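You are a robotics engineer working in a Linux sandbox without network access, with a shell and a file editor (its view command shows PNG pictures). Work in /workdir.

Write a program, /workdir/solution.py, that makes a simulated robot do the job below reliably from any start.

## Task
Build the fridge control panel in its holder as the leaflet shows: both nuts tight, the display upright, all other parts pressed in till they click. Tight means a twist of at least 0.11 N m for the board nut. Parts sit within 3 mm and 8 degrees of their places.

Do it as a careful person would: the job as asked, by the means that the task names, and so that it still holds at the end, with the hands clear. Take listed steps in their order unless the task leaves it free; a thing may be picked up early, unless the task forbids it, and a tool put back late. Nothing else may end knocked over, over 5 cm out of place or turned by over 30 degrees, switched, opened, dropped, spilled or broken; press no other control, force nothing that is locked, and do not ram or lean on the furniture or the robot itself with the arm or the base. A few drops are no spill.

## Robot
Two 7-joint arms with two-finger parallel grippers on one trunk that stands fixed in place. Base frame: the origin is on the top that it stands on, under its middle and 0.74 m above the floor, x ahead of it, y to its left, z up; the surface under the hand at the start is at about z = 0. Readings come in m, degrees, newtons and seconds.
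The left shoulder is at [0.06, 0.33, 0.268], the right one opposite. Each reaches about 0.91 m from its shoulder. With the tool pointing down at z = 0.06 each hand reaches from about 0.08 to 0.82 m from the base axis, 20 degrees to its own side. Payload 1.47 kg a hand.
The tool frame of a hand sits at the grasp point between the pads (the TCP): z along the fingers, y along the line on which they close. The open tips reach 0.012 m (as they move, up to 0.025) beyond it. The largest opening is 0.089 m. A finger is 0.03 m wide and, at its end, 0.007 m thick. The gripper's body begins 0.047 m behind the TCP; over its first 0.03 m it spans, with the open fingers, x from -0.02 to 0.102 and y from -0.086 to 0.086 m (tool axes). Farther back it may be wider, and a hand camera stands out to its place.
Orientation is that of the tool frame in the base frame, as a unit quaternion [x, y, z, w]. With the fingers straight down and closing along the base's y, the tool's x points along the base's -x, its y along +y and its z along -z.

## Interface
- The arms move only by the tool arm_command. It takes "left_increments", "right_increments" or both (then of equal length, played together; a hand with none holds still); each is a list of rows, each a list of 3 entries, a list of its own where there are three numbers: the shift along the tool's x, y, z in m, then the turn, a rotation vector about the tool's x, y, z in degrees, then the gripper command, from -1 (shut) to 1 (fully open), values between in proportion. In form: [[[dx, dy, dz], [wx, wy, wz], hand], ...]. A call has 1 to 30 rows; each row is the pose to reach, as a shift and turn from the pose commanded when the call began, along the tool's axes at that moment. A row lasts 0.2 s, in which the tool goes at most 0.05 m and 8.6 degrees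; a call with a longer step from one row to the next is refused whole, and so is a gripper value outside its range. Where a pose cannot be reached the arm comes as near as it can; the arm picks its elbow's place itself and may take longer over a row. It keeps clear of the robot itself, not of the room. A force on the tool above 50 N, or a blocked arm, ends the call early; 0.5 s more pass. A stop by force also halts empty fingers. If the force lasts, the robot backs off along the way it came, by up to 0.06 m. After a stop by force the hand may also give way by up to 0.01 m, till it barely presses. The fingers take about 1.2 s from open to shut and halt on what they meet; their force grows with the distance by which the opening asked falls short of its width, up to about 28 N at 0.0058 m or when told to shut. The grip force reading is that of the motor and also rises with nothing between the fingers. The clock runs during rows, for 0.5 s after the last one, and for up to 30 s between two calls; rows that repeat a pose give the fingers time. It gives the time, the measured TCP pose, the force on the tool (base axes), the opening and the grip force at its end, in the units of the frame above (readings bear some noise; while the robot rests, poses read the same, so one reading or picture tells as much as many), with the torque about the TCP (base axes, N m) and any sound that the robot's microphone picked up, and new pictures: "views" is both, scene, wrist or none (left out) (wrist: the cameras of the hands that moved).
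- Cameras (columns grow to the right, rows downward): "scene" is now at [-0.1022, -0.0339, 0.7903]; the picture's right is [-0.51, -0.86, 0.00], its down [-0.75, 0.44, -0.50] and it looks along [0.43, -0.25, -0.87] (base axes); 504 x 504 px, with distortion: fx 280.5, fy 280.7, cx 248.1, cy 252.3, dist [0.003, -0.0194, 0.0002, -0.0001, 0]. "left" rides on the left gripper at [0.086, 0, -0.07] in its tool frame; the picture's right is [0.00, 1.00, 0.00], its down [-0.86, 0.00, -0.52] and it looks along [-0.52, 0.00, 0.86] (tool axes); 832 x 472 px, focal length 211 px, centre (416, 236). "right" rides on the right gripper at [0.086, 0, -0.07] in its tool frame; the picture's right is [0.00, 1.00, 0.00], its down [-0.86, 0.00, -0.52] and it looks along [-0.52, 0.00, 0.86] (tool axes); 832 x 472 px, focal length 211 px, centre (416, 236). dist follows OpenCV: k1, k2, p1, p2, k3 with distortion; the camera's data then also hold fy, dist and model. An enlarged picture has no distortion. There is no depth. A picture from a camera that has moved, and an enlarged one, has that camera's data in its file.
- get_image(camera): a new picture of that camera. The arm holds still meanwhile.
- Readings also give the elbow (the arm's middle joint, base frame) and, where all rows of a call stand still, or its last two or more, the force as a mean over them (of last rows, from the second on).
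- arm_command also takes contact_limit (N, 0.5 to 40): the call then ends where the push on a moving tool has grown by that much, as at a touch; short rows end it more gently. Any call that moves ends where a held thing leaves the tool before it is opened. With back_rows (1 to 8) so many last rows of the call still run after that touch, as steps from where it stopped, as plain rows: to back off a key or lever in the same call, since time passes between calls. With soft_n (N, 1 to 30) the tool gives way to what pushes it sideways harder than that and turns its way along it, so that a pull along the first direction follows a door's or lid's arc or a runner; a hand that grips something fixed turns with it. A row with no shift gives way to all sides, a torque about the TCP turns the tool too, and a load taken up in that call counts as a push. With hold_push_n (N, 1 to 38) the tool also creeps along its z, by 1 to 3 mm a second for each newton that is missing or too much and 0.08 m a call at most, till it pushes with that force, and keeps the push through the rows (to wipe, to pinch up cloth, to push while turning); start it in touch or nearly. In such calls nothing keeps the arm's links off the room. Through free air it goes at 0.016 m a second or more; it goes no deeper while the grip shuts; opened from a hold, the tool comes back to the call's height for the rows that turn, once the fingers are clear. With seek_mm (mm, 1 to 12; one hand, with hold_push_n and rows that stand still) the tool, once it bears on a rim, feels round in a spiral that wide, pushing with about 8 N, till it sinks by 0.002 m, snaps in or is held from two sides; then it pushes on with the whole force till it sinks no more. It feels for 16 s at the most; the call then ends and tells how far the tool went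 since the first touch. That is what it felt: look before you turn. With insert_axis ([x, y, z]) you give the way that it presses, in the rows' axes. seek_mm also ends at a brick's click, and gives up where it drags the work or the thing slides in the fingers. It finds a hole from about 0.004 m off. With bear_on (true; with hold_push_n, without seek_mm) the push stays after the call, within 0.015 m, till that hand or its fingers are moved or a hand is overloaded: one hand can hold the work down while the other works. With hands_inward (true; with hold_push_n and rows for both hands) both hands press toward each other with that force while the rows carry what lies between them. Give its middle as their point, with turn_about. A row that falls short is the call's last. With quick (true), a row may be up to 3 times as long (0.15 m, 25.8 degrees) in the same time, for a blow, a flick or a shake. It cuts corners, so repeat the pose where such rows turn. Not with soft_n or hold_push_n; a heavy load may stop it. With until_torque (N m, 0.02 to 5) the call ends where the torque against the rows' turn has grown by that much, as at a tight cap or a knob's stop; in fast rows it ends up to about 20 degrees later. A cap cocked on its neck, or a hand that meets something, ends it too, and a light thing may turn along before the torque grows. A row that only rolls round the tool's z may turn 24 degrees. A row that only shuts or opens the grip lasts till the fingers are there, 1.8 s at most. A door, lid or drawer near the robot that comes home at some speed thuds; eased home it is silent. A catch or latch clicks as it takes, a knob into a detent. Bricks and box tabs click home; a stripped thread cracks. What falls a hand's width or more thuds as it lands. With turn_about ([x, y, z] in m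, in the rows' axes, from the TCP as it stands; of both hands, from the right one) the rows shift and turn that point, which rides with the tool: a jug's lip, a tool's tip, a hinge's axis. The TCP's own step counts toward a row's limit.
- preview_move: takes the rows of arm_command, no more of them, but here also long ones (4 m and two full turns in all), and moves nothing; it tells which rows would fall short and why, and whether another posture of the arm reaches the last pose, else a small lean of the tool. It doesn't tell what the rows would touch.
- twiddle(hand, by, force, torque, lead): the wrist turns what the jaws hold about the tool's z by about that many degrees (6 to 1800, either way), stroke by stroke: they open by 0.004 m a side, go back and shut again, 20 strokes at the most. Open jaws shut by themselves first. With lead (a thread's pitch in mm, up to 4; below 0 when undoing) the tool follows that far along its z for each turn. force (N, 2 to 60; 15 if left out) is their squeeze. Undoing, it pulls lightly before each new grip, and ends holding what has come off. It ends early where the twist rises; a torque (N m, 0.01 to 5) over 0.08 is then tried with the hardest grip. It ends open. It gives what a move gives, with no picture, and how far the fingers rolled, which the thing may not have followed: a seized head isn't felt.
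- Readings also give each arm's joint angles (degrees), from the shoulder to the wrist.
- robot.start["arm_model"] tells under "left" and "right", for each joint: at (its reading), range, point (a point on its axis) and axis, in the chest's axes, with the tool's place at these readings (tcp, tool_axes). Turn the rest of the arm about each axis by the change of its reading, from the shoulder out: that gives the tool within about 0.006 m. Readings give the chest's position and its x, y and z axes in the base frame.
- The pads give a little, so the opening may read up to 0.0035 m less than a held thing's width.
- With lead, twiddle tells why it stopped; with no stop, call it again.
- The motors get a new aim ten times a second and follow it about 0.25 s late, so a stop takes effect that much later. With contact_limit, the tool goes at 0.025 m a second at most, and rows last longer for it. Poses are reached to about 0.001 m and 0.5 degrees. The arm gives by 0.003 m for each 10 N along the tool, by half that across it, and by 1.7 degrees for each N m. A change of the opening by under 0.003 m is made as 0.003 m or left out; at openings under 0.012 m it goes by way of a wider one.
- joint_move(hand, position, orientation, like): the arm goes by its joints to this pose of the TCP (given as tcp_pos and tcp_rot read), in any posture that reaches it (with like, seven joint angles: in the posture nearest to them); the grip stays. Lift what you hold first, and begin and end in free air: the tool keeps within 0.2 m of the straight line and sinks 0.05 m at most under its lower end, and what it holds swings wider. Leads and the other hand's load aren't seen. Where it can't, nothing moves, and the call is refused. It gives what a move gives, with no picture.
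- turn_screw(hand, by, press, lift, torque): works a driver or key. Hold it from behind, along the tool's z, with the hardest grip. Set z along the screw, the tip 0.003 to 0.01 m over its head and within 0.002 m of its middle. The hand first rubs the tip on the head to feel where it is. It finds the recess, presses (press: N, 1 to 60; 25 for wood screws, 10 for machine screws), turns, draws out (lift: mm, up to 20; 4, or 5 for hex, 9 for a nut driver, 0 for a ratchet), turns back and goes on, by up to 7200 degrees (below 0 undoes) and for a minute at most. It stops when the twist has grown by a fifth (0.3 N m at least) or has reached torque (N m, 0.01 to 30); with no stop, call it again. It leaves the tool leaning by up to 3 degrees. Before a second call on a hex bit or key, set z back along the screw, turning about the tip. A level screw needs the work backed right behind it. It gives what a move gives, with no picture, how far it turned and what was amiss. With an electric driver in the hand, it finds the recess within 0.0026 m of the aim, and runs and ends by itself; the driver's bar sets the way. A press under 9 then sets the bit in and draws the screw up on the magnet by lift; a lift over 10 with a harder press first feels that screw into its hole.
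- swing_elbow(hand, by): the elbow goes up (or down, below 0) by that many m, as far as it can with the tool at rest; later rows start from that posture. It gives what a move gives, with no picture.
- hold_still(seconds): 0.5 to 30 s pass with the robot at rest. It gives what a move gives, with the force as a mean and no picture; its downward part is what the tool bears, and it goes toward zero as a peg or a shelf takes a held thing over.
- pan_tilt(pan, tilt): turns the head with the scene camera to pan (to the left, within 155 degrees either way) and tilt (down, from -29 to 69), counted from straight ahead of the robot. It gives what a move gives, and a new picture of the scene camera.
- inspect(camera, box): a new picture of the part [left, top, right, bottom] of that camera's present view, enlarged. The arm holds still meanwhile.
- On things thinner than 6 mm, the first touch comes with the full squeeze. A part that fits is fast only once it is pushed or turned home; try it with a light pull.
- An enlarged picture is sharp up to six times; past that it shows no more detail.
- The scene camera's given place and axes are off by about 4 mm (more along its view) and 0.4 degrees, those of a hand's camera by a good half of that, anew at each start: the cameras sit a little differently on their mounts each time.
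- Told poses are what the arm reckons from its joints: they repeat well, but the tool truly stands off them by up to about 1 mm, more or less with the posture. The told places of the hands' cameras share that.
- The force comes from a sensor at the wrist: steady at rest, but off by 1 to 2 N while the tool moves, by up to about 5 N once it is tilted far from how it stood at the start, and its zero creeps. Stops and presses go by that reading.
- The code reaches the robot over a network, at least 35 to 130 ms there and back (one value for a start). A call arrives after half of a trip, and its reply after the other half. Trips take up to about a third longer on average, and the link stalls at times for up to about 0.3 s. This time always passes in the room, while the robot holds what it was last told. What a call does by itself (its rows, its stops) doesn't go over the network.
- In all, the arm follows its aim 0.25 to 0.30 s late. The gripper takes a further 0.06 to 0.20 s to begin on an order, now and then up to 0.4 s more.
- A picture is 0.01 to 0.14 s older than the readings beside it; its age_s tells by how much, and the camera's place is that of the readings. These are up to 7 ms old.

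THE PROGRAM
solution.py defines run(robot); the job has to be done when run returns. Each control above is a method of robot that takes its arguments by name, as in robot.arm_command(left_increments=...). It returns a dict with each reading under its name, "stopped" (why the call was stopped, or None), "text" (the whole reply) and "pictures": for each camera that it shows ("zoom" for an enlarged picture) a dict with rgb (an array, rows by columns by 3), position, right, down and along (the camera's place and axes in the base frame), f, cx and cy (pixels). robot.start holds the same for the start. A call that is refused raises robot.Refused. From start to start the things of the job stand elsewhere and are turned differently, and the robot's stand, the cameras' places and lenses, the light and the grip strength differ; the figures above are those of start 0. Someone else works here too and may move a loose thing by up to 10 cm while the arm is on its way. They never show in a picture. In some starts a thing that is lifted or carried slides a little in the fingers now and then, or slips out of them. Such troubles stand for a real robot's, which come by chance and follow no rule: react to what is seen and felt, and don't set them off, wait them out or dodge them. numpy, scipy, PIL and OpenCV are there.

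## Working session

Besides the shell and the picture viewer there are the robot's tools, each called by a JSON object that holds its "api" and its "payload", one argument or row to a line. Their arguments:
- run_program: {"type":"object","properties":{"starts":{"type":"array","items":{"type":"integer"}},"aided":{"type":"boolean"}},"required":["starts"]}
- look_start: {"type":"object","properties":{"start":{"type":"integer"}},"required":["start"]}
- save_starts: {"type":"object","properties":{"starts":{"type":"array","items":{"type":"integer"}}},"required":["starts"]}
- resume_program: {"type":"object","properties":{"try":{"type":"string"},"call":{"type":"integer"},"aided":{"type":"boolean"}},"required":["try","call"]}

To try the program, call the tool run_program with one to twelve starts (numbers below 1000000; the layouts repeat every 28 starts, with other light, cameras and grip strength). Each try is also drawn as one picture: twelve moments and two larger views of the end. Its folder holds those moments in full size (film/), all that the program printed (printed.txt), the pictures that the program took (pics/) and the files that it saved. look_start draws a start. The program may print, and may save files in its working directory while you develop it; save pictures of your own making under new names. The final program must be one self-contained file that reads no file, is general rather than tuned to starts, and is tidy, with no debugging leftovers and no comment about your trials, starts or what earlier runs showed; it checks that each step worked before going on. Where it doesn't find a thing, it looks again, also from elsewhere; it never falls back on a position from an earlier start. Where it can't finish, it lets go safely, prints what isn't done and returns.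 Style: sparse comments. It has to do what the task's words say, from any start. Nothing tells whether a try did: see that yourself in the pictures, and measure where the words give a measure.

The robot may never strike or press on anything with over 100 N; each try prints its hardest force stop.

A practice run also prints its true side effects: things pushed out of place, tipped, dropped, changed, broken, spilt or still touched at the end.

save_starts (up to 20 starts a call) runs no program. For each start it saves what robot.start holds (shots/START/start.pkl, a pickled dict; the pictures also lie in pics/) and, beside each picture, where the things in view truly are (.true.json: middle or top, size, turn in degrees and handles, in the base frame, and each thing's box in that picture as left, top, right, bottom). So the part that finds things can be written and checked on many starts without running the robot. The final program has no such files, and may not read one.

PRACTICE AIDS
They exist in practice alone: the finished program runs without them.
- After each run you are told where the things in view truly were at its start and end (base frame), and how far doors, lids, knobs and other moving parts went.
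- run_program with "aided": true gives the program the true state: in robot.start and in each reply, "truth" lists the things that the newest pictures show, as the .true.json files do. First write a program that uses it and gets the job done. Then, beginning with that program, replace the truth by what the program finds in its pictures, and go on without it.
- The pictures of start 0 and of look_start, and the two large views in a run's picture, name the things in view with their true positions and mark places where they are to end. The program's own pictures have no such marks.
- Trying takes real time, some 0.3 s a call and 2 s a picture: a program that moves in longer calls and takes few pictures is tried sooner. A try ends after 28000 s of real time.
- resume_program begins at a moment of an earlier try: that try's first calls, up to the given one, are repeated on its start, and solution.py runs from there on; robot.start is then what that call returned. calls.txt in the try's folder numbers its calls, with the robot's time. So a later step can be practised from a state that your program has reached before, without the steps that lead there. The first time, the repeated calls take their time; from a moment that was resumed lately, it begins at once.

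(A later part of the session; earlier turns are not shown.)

```bash
cd /workdir
for s in 1 2 6 63 70 73 80; do echo "== $s"; grep -B3 -A2 RAISE runs/020_start$s/trace.txt | grep -v -E "stroke|^--|touch|recover|screw|NoWay|reach" | sed -E 's/ +/ /g; s/ TRUE//; s/; the commanded.*//; s/tilt0.0 //; s/ m0.00//' | cut -c1-135 | head -$([ $s = 6 ] && echo 14 || echo 11); done
```

```text
== 1
 55 t85 refine board s0.88 n860 d[ 0.1 -0.9 1.3] tilt0.3 err[ 1.3 -0.2 1.3] yaw0.0 tilt0 z[0.026, 0.052]
 58 t90 best nut s0.89 n106 d[ 1.8 -0.1 0. ] err[ 0.5 0.6 -0.5] yaw0.0 tilt0 z[0.0, 0.011]
 62 t95 sink -0.5 of 18 F[-0.1 0. 0. ]
 63 t97 RAISE take Trouble the nut is not in the fingers
 69 t109 search nut [186.7 68.7 0. ] err[-1.3 0.7 -0.5] yaw0.0 tilt0 z[0.0, 0.011]
 73 t116 best nut s0.91 n106 d[ 0.7 -0.1 0. ] err[-0.7 0.5 -0.5] yaw0.0 tilt0 z[0.0, 0.011]
== 2
 43 t68 best board s0.90 m0.98 n857 d[-1.3 -1.5 0.7] tilt0.6 err[ 0. -1.1 0. ] yaw0.6 tilt0 z[0.012, 0.038]
 45 t71 sink -0.2 of 18 F[-0.3 0. 0.1]
 47 t74 STOP arm_command stopped in row 4 (right hand): the held thing left the tool
 47 t74 RAISE take Trouble the board is not in the fingers
 58 t90 search board [ 221. -252.4 12.2] err[0.8 1.6 0.2] yaw-0.1 tilt0 z[0.012, 0.038]
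 65 t103 fit measure_plate pin/plate s0.72 n492 d[1.3 0.3 0. ] r[0. 0. 0.] 
 256 t528 sink 1.6 of 15 F[0.1 0.7 1. ]
== 6
 63 t89 refine board s0.87 n825 d[-0.8 0.2 0.5] tilt0.6 err[-1.3 -0.3 0.5] yaw0.3 tilt0 z[0.026, 0.052]
 70 t100 best nut s0.93 n106 d[0.3 1.1 0. ] err[ 0.7 0.7 -0.5] yaw0.0 tilt0 z[0.0, 0.011]
 72 t103 sink -0.0 of 18 F[ 0.1 -0.3 0.2]
 73 t105 RAISE take Trouble the nut is not in the fingers
 79 t114 search nut [ 418.7 -324.2 0. ] err[-0.3 -1.2 -0.5] yaw0.0 tilt0 z[0.0, 0.011]
 83 t121 best nut s0.96 n106 d[0.6 0.9 0. ] err[ 0.3 -0.4 -0.5] yaw0.0 tilt0 z[0.0, 0.011]
 483 t839 take == green cap right o14.8 lean0 q[ 10. -5. 22. 144. 3. 40. 76.]
 484 t840 STOP joint_move stopped (right hand): the held thing left the tool
 484 t840 HEARD thud
 484 t840 RAISE fit Trouble the right arm was stopped on its way
 490 t848 search green cap [ 545.8 -290.5 0. ] err[-3.2 -1.5 1. ] yaw0.0 tilt91 z[-0.003, 0.018]
 496 t862 best green cap s0.28 n68 d[-4. 0.1 0. ] err[-7.2 -1.4 1. ] yaw0.0 tilt91 z[-0.003, 0.018]
 496 t862 RAISE take Trouble the green cap is not where it was
 507 t877 search green cap [ 544.2 -289.3 0. ] err[-4.8 -0.3 1. ] yaw0.0 tilt91 z[-0.003, 0.018]
== 63
 70 t100 best board s0.87 m0.97 n726 d[ 0.5 -0.7 0.7] tilt2.8 err[ 0.4 -0.8 1. ] yaw0.2 tilt3 z[0.004, 0.046]
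 73 t103 sink 0.2 of 18 F[ 1.1 -0.5 -0.5]
 75 t106 STOP arm_command stopped in row 4 (right hand): the held thing left the tool
 75 t106 RAISE take Trouble the board is not in the fingers
 94 t136 search board [ 145.3 -282.3 7.9] err[-1.2 -0. -0.4] yaw-0.1 tilt22 z[0.0, 0.04]
 102 t147 fit measure_plate pin/plate s0.64 n289 d[-0.2 -0. -0.1] r[0. 0. 0.] 
 106 t152 REFUSED joint_move was refused: it found no way there; nothing moved
 108 t154 REFUSED joint_move was refused: it found no way there; nothing moved
 109 t154 REFUSED joint_move was refused: it found no way there; nothing moved
 120 t177 fit measure_plate pin/plate s0.63 n289 d[ 0.2 -0.1 0.1] r[ 0. 0. -0.] 
 124 t182 REFUSED joint_move was refused: it found no way there; nothing moved
== 70
 190 t385 best nut s0.90 n106 d[0.5 1.5 0. ] err[ 0.5 0.5 -0.5] yaw0.0 tilt0 z[0.0, 0.011]
 192 t388 sink 0.2 of 18 F[0. 0. 0.3]
 194 t392 STOP arm_command stopped in row 7 (right hand): the held thing left the tool
 194 t392 RAISE take Trouble the nut is not in the fingers
 201 t405 search nut [169.8 -40.6 0. ] err[-1.2 -0.6 -0.5] yaw0.0 tilt0 z[0.0, 0.011]
 205 t413 best nut s0.90 n106 d[1. 0.6 0. ] err[-0.2 0. -0.5] yaw0.0 tilt0 z[0.0, 0.011]
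 364 t799 sink 2.3 of 15 F[ 0.3 -0.1 0.5]
== 73
 55 t83 refine board s0.89 n855 d[0.3 0.4 0.6] tilt0.2 err[0.7 0.7 0.6] yaw-0.1 tilt0 z[0.026, 0.052]
 63 t97 best nut s0.91 n106 d[ 4.9 -1.7 0. ] err[ 1.5 -0.6 -0.5] yaw0.0 tilt0 z[0.0, 0.011]
 65 t99 sink 16.0 of 18 F[-0.1 -0.1 0. ]
 65 t99 RAISE take Trouble the fingers do not get round the nut
 73 t117 best nut s0.75 n106 d[-0.6 1. 0. ] err[ 0.9 0.4 -0.5] yaw0.0 tilt0 z[0.0, 0.011]
 76 t122 sink 0.2 of 18 F[ 0.7 0. -0.6]
 468 t899 fit measure_hold display s0.84 n171 d[0.6 0. 0. ] r[-0. 0. -0.] err[ 0.2 -1.3 2.5] yaw-0.5 tilt1 z[0.035, 0.054]
 468 t899 fit aim board s0.91 n144 d[-0.2 -0.1 0. ] r[0. 0. 0.1] err[-0.3 -0.6 0. ] yaw-0.0 tilt0 z[0.026, 0.052]
 472 t903 sink 8.2 of 10 F[-0.2 0.2 1.5]
 473 t904 RAISE fit Trouble the display does not go into its place
 477 t910 sink 9.5 of 16 F[0.1 0.3 1.3]
== 80
 383 t824 refine buzzer s0.70 n70 d[ 0.5 -1.6 0. ] err[-0.2 -1.7 -0.5] yaw0.0 tilt0 z[0.029, 0.046]
 388 t832 best relay s0.80 n136 d[0.8 0. 0. ] err[-0. -0.1 0. ] yaw-0.2 tilt0 z[0.0, 0.018]
 390 t835 sink 10.3 of 18 F[0.5 0.4 0.7]
 390 t835 RAISE take Trouble the fingers do not get round the relay
 396 t847 best relay s0.93 n136 d[-1.2 0.1 0. ] err[-1.2 0.1 0. ] yaw0.3 tilt0 z[0.0, 0.018]
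 400 t851 RAISE take Trouble the right hand does not get to its place
 408 t868 best relay s0.78 n136 d[ 1.1 -0.5 0. ] err[-0.1 -0.5 0. ] yaw-0.2 tilt0 z[0.0, 0.018]
 412 t874 sink -0.8 of 18 F[0.3 0.1 0.5]
 600 t1154 REFUSED joint_move was refused: it found no way there; nothing moved
 608 t1164 REFUSED joint_move was refused: it found no way there; nothing moved
 617 t1175 best blue cap s0.98 n36 d[0.1 0.1 0. ] err[-0.5 0. 0. ] yaw0.0 tilt0 z[0.0, 0.016]
```

```bash
cd /workdir && ls && wc -l src/* && cat dev/build.sh && cat dev/ed.py && cat src/60_job.py
```

```text
__pycache__
dev
pics
runs
shots
solution.py
src
start0
   85 src/00_head.py
  322 src/10_fit.py
  111 src/12_shapes.py
   95 src/14_kinds.py
  140 src/15_find.py
   85 src/20_kinematics.py
  183 src/25_space.py
  141 src/30_arm.py
   72 src/35_pilot.py
  153 src/40_bench.py
  209 src/50_handling.py
  262 src/60_job.py
 1858 total
#!/bin/bash
# build.sh [extra dev files...] : solution.py = src + extras
cd /workdir; cat src/*.py "$@" > solution.py; python -m py_compile solution.py
def sub(f,a,b,n=1):
    f='/workdir/'+f; s=open(f).read(); assert s.count(a)>=1,(f,a); open(f,'w').write(s.replace(a,b) if n==0 else s.replace(a,b,n))
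def between(f,a,b,new):
    f='/workdir/'+f; s=open(f).read(); i=s.index(a); j=s.index(b,i+1) if b else len(s); open(f,'w').write(s[:i]+new+s[j:])


# ---------------------------------------------------------------- the job

NUT_OPENING = 0.0255
TWIST = 0.16  # N m


@dataclass
class Seat:
    """Where a part belongs on its base, in mm: the place along it and the height of the part's foot when home.

    proud: how much higher it stands when merely put in. rim: how much higher it stands if it has missed.
    pin: the shape of a pin that it goes onto, and the height of that shape.
    """
    base: Thing
    along: float
    height: float
    proud: float
    rim: float
    pin: tuple = None

    @property
    def pose(self):
        return self.base.pose @ Pose((self.along * MM, 0, self.height * MM))


class Builder(Handler):
    def __init__(self, robot):
        super().__init__(robot)
        self.seats = {self.board: Seat(self.holder, 0, 26, 0, 9),
                      self.nuts[0]: Seat(self.board, STUDS[1], 2.5, 5.5, 10, (STUD, 2)),
                      self.nuts[1]: Seat(self.board, STUDS[0], 2.5, 5.5, 10, (STUD, 2)),
                      self.fuse: Seat(self.board, -98, 9, 4, 8),
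                      self.buzzer: Seat(self.board, -32, 3, 2, 5),
                      self.relay: Seat(self.board, -62, 3, 2, 5),
                      self.display: Seat(self.board, 12, 3, 2, 5),
                      self.cover: Seat(self.holder, 0, 18, 1, 5.3),
                      **{cap: Seat(self.cover, along, 28, 1, 6, (STEM, 34)) for cap, along in zip(self.caps, KEYS)}}

    def heard(self, sound):
        return sum(sound in each for each in self.link.sounds)

    def measure_plate(self, way):
        """A long part hides its seat, so the empty hand looks at that first, from where it will be with the part."""
        arm, plate = self.active, self.holder.pose
        arm.set_grip(FULL_OPENING)
        self.travel(arm, self.space(arm, air=0.005), [way.last])
        arm.settle(arm.tool.shifted(plate.R[:, 0] * 0.035 * np.sign(plate.R[:, 0] @ arm.tool.R[:, 0]) + EZ * 0.015))
        shape = NUT_PAIR if self.board.fitted else PLATE
        view = self.close_view(arm, plate(HOLDER.corners()), self.panel)
        pose, fit = fit_pose([view], shape, plate, LEVEL, (0.003, 0.003, 0.001, 0.01),
                             [(4 * MM, 0.7 * MM)] * 2 + [(0, 1), (0.015, 0.005)])
        if fit.score < 0.35:
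            raise Trouble('the back plate is not in sight')
        self.holder.pose = Pose.flat(*pose.p[:2], 0, pose.yaw)

    def measure_hold(self, view):
        """Finds the held thing in a view and returns its pose."""
        kind, pose = self.held.kind, view.tool @ self.hold
        if kind.long:
            pose, fit = fit_pose([view], kind.shape, pose, FREE, (0.004, 0.001, 0.001, 0.01, 0.03, 0.01),
                                 [(8 * MM, MM), (0, 1), (0, 1), (0, 1), (0.06, 0.008), (0, 1)], Pose.flat(*pose.p, pose.yaw),
                                 reach=np.array([2, 1.2, 0.7, 0.5]) * MM)
        else:
            pose, fit = fit_pose([view], kind.shape, pose, FLAT, (0.003, 0.0005, 0.01 if kind.turns else 1e-6),
                                 [(5 * MM, 0.5 * MM), (0, 1), (0, 1)], Pose.flat(*pose.p, pose.yaw))
        if fit.score < 0.35:
            raise Trouble(f'the {kind.name} has slid in the fingers')
        hold = view.tool.inv() @ pose
        if fit.score > self.hold_score - 0.1 or np.linalg.norm(hold.p - self.hold.p) > 1.5 * MM:
            self.hold, self.hold_score = hold, fit.score
        return view.tool @ self.hold

    def aim(self, seat, pin):
        """Looks at the held part and its seat; returns the tool pose that brings it home, and the pin's offset."""
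        thing, base = self.held, seat.base
        self.check_hold()
        points = np.vstack([seat.pose(thing.kind.corners(0.025)), thing.pose(thing.kind.corners(0.005))])
        view = self.close_view(self.active, points, [thing, base, self.holder])
        view = view.behind([(thing.kind.shape, self.measure_hold(view))])
        if not thing.kind.long:
            pose, fit = fit_pose([view], base.kind.shape, base.pose, FLAT, (0.003, 0.003, 0.005), [(3 * MM, 0.6 * MM)] * 2 + [(0, 1)])
            if fit.score < 0.35:
                raise Trouble(f'the place of the {thing.kind.name} is not in sight')
            base.pose = pose
        if seat.pin and pin is None:
            expected = base.pose @ Pose((seat.along * MM, 0, seat.pin[1] * MM))
            pose, fit = fit_pose([view], seat.pin[0], expected, (0, 1), (0.001, 0.001), [(1.6 * MM, 0.4 * MM)] * 2,
                                 reach=(0.7 * MM, 0.5 * MM))
            pin = (pose.p - expected.p) * (fit.score > 0.5)
        pin = np.zeros(3) if pin is None else pin
        return seat.pose.shifted(pin) @ self.hold.inv(), pin

    def lower(self, seat):
        """Puts the held part into its seat, where it is left in the grip."""
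        arm, thing = self.active, self.held
        hover = (max(seat.rim, 13 * thing.kind.long) + 4) * MM
        goal, pin = self.aim(seat, None)
        for shift in ((0, 0), (0, 0), (1, 0), (-1, 0), (0, 1), (0, -1)):
            arm.settle(goal.shifted(EZ * hover))
            goal, pin = self.aim(seat, pin)
            arm.settle(goal.shifted(EZ * hover + seat.pose.R @ (*shift, 0) * MM))
            above = arm.sink(hover + MM, 0.001, 3) - MM
            self.check_hold()
            if above < (seat.proud + seat.rim) / 2 * MM:
                return
            arm.shift(EZ * (hover - above), 0.004)
        raise Trouble(f'the {thing.kind.name} does not go into its place')

    def push(self, forces):
        """Pushes harder and harder; tells whether something clicked home."""
        arm, before = self.active, self.heard('snap')
        start = arm.tool.p
        for force in forces:
            arm.rest(6, hold_push_n=force)
            if self.heard('snap') > before:
                break
            if np.linalg.norm((arm.tool.p - start)[:2]) > 5 * MM:
                break
        arm.shift(EZ * (force * 0.3 - 0.5) * MM)
        return self.heard('snap') > before

    def touch(self, thing, seat):
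        """Puts the shut fingers on a part in its seat; returns by how much it stands above its home."""
        arm = self.active
        self.rise()
        arm.set_grip(0)
        top = seat.pose((-0.03 * thing.kind.long, 0, thing.kind.height + tip_depth(0)))
        headings = seat.pose.yaw + np.array([0, np.pi]) + np.pi / 2 * (thing is self.fuse)
        tools = [Pose(top, tool_down(heading)) for heading in headings]
        space = self.space(arm, self.panel + [thing])
        postures, cost, index = space.approaches(tools, self.ceiling() - top[2] + 0.032, arm.joints)
        order = np.argsort(cost + space.distance(postures, arm.joints))
        tool = tools[index[order[self.travel(arm, self.space(arm), postures[order])]]]
        hover = (seat.rim + 3) * MM
        arm.settle(tool.shifted(EZ * hover))
        return arm.sink(hover + 2 * MM, 0.001, 2) - 2 * MM

    def stroke(self, sweep, pace, torque):
        """Takes a new grip of a nut and turns it, leaning on it lightly; tells whether the twist rose by torque."""
        arm = self.active
        begin, up = arm.tool, -EZ * MM
        back, forth = (np.linspace(0, sweep, int(np.ceil(sweep / step)) + 1)[1:] for step in (24, pace))
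        rows = [(0 * up, 0 * EZ, NUT_OPENING)] + [(up, -EZ * angle, NUT_OPENING) for angle in (*back, sweep)]
        rows += [(up, -EZ * sweep, 0)] + [(0 * up, EZ * (angle - sweep), 0) for angle in (*forth, sweep)]
        stopped = arm.command(rows, until_torque=torque)['stopped']
        if stopped:
            arm.set_grip(NUT_OPENING)
            arm.settle(begin)
        elif arm.opening < NUT.width - 4.5 * MM:
            raise Trouble('the nut has come off its stud')
        return bool(stopped)

    def tighten(self):
        """Turns a nut slowly; tells whether it bore the twist."""
        arm = self.active
        for _ in range(4):
            idle = arm.reading('moment')[2]
            tight = self.stroke(36, 2, TWIST) or arm.reading('moment')[2] - idle > TWIST
            arm.set_grip(NUT_OPENING)
            if tight:
                return True
        return False

    def screw(self, nut, seat):
        """Runs a nut that sits on its stud down and tightens it."""
        arm = self.active
        space = self.space(arm, self.nuts + [self.holder], NUT_OPENING)
        low = arm.tool.shifted(EZ * (seat.pose.p[2] + 4.5 * MM + tip_depth(NUT.width) - arm.tool.p[2]))
        posture = arm.chain.reach(arm.joints[None], low.p[None], low.R[None])[0]
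        sweep = 96 if space.can_roll(posture, np.radians(50)).all() else 36
        rolled = Pose(R=turn(EZ * np.radians(sweep / 2)))
        arm.move(arm.tool @ rolled)
        self.release(NUT_OPENING - NUT.width)
        for _ in range(3):
            arm.settle(low @ rolled)
            for turned in range(0, 3000, sweep):
                if self.stroke(sweep, 24 if turned < 1750 else 7, 0.1):
                    break
            if self.tighten() & (self.touch(nut, seat) < 1.8 * MM):
                return
            self.rise()
            arm.set_grip(NUT_OPENING)
            arm.settle(low.shifted(EZ * 0.02) @ rolled)
        raise GiveUp('a nut does not get tight')

    def press(self, thing, seat):
        """Presses a part home with the finger tips."""
        above = self.touch(thing, seat)
        if above > (seat.proud + seat.rim + 2) / 2 * MM:
            thing.pose = seat.pose.shifted(EZ * min(above, seat.rim * MM))
            raise Trouble(f'the {thing.kind.name} sits askew')
        if not self.push((12, 20, 28, 37)):
            thing.pose = seat.pose.shifted(EZ * seat.proud * MM)
            raise Trouble(f'the {thing.kind.name} does not click')

    def confirm(self, thing, seat):
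        """Checks in a picture that a part is in its seat."""
        self.rise()
        kind = thing.kind
        view = self.close_view(self.active, seat.pose(kind.corners(0.02)), [thing, seat.base, self.holder])
        pose, fit = refine([view], kind, seat.pose, 3 * MM)
        if fit.score < 0.35 or np.linalg.norm(pose.p - seat.pose.p) > 4.5 * MM or pose.tilt > 0.03:
            thing.pose = pose
            raise Trouble(f'the {kind.name} does not sit in its place')
        thing.pose = Pose.flat(*pose.p[:2], seat.pose.p[2], pose.yaw)

    def fit(self, thing):
        seat, kind = self.seats[thing], thing.kind
        self.fetch(thing, seat.pose, self.measure_plate if kind.long else lambda way: None)
        self.lower(seat)
        if kind is NUT:
            self.screw(thing, seat)
        elif kind is BOARD:
            self.release()
        else:
            clicked = kind is not FUSE and self.push((9, 16))
            self.release(0.008)
            if not clicked:
                self.press(thing, seat)
        thing.pose = seat.pose
        self.confirm(thing, seat)
        thing.fitted = True

    def build(self):
        self.prepare()
        for thing in self.seats:
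            for _ in range(8):
                try:
                    self.recover()
                    if not thing.pose:
                        self.search(thing, self.last_seen.get(thing))
                    self.fit(thing)
                    break
                except Trouble as trouble:
                    print(f'Trying again: {trouble}.')
            else:
                raise GiveUp(f'the {thing.kind.name} could not be fitted')

    def withdraw(self):
        """Lets go safely and takes the hand clear."""
        arm = self.active
        try:
            self.recover()
            self.park(arm)
        except Trouble:
            if self.holding():
                arm.sink(max(self.held.pose.p[2], 0) + 0.005, 0.003, 2)
                self.release()
                arm.shift(EZ * 0.05)


def run(robot):
    builder = Builder(robot)
    try:
        builder.build()
        print('The panel is built.')
    except (GiveUp, Trouble) as reason:
        left = ', '.join(thing.kind.name for thing in builder.seats if not thing.fitted)
        print(f'Stopped, because {reason}. Not fitted: {left}.')
    builder.withdraw()
```

```bash
cd /workdir && cat src/50_handling.py
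```

```text
# ---------------------------------------------------------------- taking things and putting them down

LEANS = ((0,), (25, -20), (5, -5, 45, -35), (53, 61))
SPARE = 0.013  # by how much the fingers open wider than a thing


def grasp(thing, heading, lean):
    """The tool's pose in the frame of a thing; if it leans, one corner of each pad holds the thing."""
    width, along, tip = np.array(thing.kind.grip) * MM
    R, side = tool_down(heading) @ turn(EY * lean), -np.sign(lean)
    if lean:
        tip = max(min(tip, 3 * MM), tip - 8 * MM)
    corner = (along + side * 3.3 * MM * np.cos(heading), 0, max(tip, MM - thing.pose.p[2]))
    return Pose(corner - R @ ((0.9 + 15.8 * side) * abs(side) * MM, 0, tip_depth(width)), R)


def alike(a, b):
    """Whether two tool poses put the fingers in the same places."""
    return np.linalg.norm(a.p - b.p) < 0.012 and abs(a.R[:, 1] @ b.R[:, 1]) > 0.95 and a.R[:, 2] @ b.R[:, 2] > 0.98


@dataclass
class Way:
    """A way to take a thing: the postures above it and above its target, and the grasp after a turn that keeps its look."""
    first: np.ndarray
    last: np.ndarray
    label: Pose
    grasp: Pose


class Handler(Bench):
    def __init__(self, robot):
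        super().__init__(robot)
        self.held = self.hold = self.origin = None
        self.hold_score = 0.0
        self.last_seen, self.failed = {}, []

    @property
    def panel(self):
        return [thing for thing in self.things if thing.fitted]

    def ceiling(self, skip=None):
        """A height that clears all things on the bench."""
        blocks = [block for thing in self.known([skip or self.held]) for block in thing.blocks()]
        return max((block.pose.p[2] + np.abs(block.pose.R[2]) @ block.half for block in blocks), default=0) + 0.012

    def grip_space(self, thing, foot):
        """The free space of the hand round a thing whose foot is at the given height."""
        skip = [thing, self.fuse_rest] if thing is self.fuse else [thing]
        return self.space(self.active, skip + (self.panel if foot > 0.015 else []), thing.kind.width + SPARE)

    def over(self, thing, tools, foot, near):
        """Postures above tool poses at which the thing's foot is at the given height, their cost and the poses' indices."""
        roll = 0.5 if thing.kind is NUT and foot > 0.02 else 0.0
        return self.grip_space(thing, foot).approaches(tools, max(self.ceiling(thing) - foot, 0.025), near, roll)

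    def cramped(self, thing, tools):
        """How little room the open fingers have at tool poses."""
        fingers = hand_balls(thing.kind.width + SPARE)[len(HAND_BALLS):]
        balls = np.array([np.c_[tool(fingers[:, :3]), fingers[:, 3]] for tool in tools])
        gaps = block_gaps(balls, [block for other in self.known([thing, self.fuse_rest]) for block in other.blocks()])
        gaps = np.minimum(gaps, np.maximum(self.clutter.gap(balls) - balls[..., 3], balls[..., 2] - 0.016))
        return np.clip(1 - gaps.min(1) / 0.008, 0, 1.5) ** 2

    def ways(self, thing, leans, targets):
        """Ways in which the active arm can take a thing and bring it to one of the targets, the best first."""
        arm, kind = self.active, thing.kind
        grasps = [grasp(thing, heading, np.radians(lean)) for lean in leans for heading in (0, np.pi)]
        labels = [Pose(R=turn(EZ * yaw)) for yaw in np.linspace(0, 2 * np.pi, kind.turns or 24, endpoint=False)]
        picks = [thing.pose @ label @ each for each in grasps for label in labels]
        first, cost, i = self.over(thing, picks, thing.pose.p[2], arm.joints)
        if not len(first) or not targets:
            return []
        last, end_cost, j = self.over(thing, [target @ each for each in grasps for target in targets], targets[0].p[2],
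                                      first[cost.argmin()])
        space = self.space(arm)
        cost = cost + self.cramped(thing, picks)[i] + 0.2 * space.distance(first, arm.joints)
        cost[np.array([any(alike(pick, tool) for tool in self.failed) for pick in picks])[i]] = np.inf
        cost = cost[:, None] + end_cost + 0.8 * space.distance(first[:, None], last)
        cost[(i // len(labels))[:, None] != j // len(targets)] = np.inf
        return [Way(first[a], last[cost[a].argmin()], labels[i[a] % len(labels)], grasps[i[a] // len(labels)])
                for a in np.argsort(cost.min(1, initial=np.inf)) if np.isfinite(cost[a]).any()]

    def stages(self, thing):
        """Poses in which a thing may be put down for a new grip."""
        if thing.kind.long or thing is self.fuse and self.origin:
            return [self.origin]
        return [Pose.flat(*spot, yaw) for spot in self.free_spots(thing, 3) for yaw in np.arange(6) * np.pi / 3]

    def lose(self, thing, why):
        self.last_seen[thing], thing.pose = thing.pose.p, None
        raise Trouble(f'the {thing.kind.name} {why}')

    def sight(self, thing):
        """Measures a loose thing from above."""
        kind, before = thing.kind, thing.pose
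        view = self.close_view(self.active, before(kind.corners(0.02)), [thing, self.fuse_rest])
        pose, fit = best_fit([view], kind, [before] if kind.long else lies(kind, before), 5 * MM)
        if fit.score < 0.45:
            self.lose(thing, 'is not where it was')
        turned = wrap(pose.yaw - before.yaw, 2 * np.pi / max(kind.turns, 1))
        thing.pose = Pose(pose.p, turn(EZ * (before.yaw + turned - pose.yaw)) @ pose.R)
        if kind is BOARD and pose.tilt < 0.14:
            thing.pose = Pose(pose.p, pose.R @ turn(EX * -np.arcsin(pose.R[2, 1])))
        if np.linalg.norm(pose.p - before.p) > 0.012 or abs(turned) > 0.3:
            raise Trouble(f'the {kind.name} has moved')

    def holding(self):
        return self.held is not None and -4.5 * MM < self.active.opening - self.held.kind.width < 3 * MM

    def check_hold(self):
        self.held.pose = self.active.tool @ self.hold
        if not self.holding():
            raise Trouble(f'the {self.held.kind.name} is not in the fingers')

    def take(self, thing, way):
        """Picks up the thing that the hand is above."""
        arm, kind = self.active, thing.kind
        self.sight(thing)
        goal = thing.pose @ way.label @ way.grasp
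        if self.grip_space(thing, thing.pose.p[2]).hand_clearance(goal.p[None], goal.R[None]) < -MM:
            raise Trouble(f'the {kind.name} needs another grip')
        self.failed.append(goal)
        arm.settle(goal.shifted(EZ * 0.018))
        if arm.sink(0.018, 0.003, 5) > 1.5 * MM:
            raise Trouble(f'the fingers do not get round the {kind.name}')
        arm.set_grip(0)
        self.held, self.hold, self.hold_score, self.origin = thing, way.grasp.inv(), 0.0, thing.pose @ way.label
        self.check_hold()
        self.failed.pop()
        arm.shift(EZ * max(self.ceiling() - thing.pose.p[2], 0.025), 0.01)
        self.check_hold()

    def bring(self, targets, near):
        """Carries the held thing to above one of the targets, and returns that one."""
        arm, thing = self.active, self.held
        if not targets:
            raise Trouble(f'there is no room for the {thing.kind.name}')
        postures, cost, index = self.over(thing, [target @ self.hold.inv() for target in targets], targets[0].p[2], near)
        half = np.array(thing.kind.size[:2]) * MM / 2 + 3 * MM
        load = Block.between((*-half, 0), (*half, max(thing.kind.height, 0.02)), self.hold).balls(0.01)
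        space = self.space(arm, [thing], load=load, air=0.004)
        order = np.argsort(cost + space.distance(postures, near))
        return targets[index[order[self.travel(arm, space, postures[order], self.check_hold)]]]

    def release(self, spare=SPARE):
        arm = self.active
        arm.set_grip(self.held.kind.width + spare)
        self.held = None

    def rise(self):
        arm = self.active
        lowest = self.held.pose.p[2] if self.held else arm.tool.p[2] - 0.032
        if lowest < self.ceiling() - 2 * MM:
            arm.shift(EZ * (self.ceiling() - lowest), 0.01)

    def put_down(self, near):
        arm, thing = self.active, self.held
        target = self.bring(self.stages(thing), near)
        arm.settle((target @ self.hold.inv()).shifted(EZ * 0.012))
        arm.sink(0.016, 0.0015, 2)
        self.check_hold()
        self.release()
        thing.pose = target
        self.rise()

    def approach(self, thing, target, before):
        """Takes a hand to above a thing; returns the way to take it, and whether that suits the target."""
        kind = thing.kind
        for arm, leans in itertools.product((self.right, self.left), LEANS[kind is FUSE:]):
            direct = kind.long or kind is FUSE or (arm is self.right and leans == LEANS[0])
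            self.use(arm)
            ways = self.ways(thing, leans, [target] if direct else self.stages(thing))
            if not ways:
                continue
            try:
                before(ways[0])
                arm.set_grip(kind.width + SPARE)
                return ways[self.travel(arm, self.space(arm, air=0.005), [way.first for way in ways])], direct
            except NoWay:
                continue
        self.failed.clear()
        raise Trouble(f'the {kind.name} is out of reach')

    def fetch(self, thing, target, before):
        """Takes a thing in a grip that suits its target, if need be by way of a free spot, and brings it above the target."""
        for _ in range(2):
            way, direct = self.approach(thing, target, before)
            self.take(thing, way)
            if direct:
                return self.bring([target], way.last)
            self.put_down(way.last)
        raise Trouble(f'the {thing.kind.name} is hard to get at')

    def recover(self):
        """Leaves the hand empty and above the things."""
        arm, thing = self.active, self.held
        if thing:
            thing.pose = arm.tool @ self.hold
        if self.holding():
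            self.rise()
            self.put_down(arm.joints)
            return
        if thing:
            self.last_seen[thing], thing.pose = thing.pose.p, None
            self.release()
        self.rise()
```

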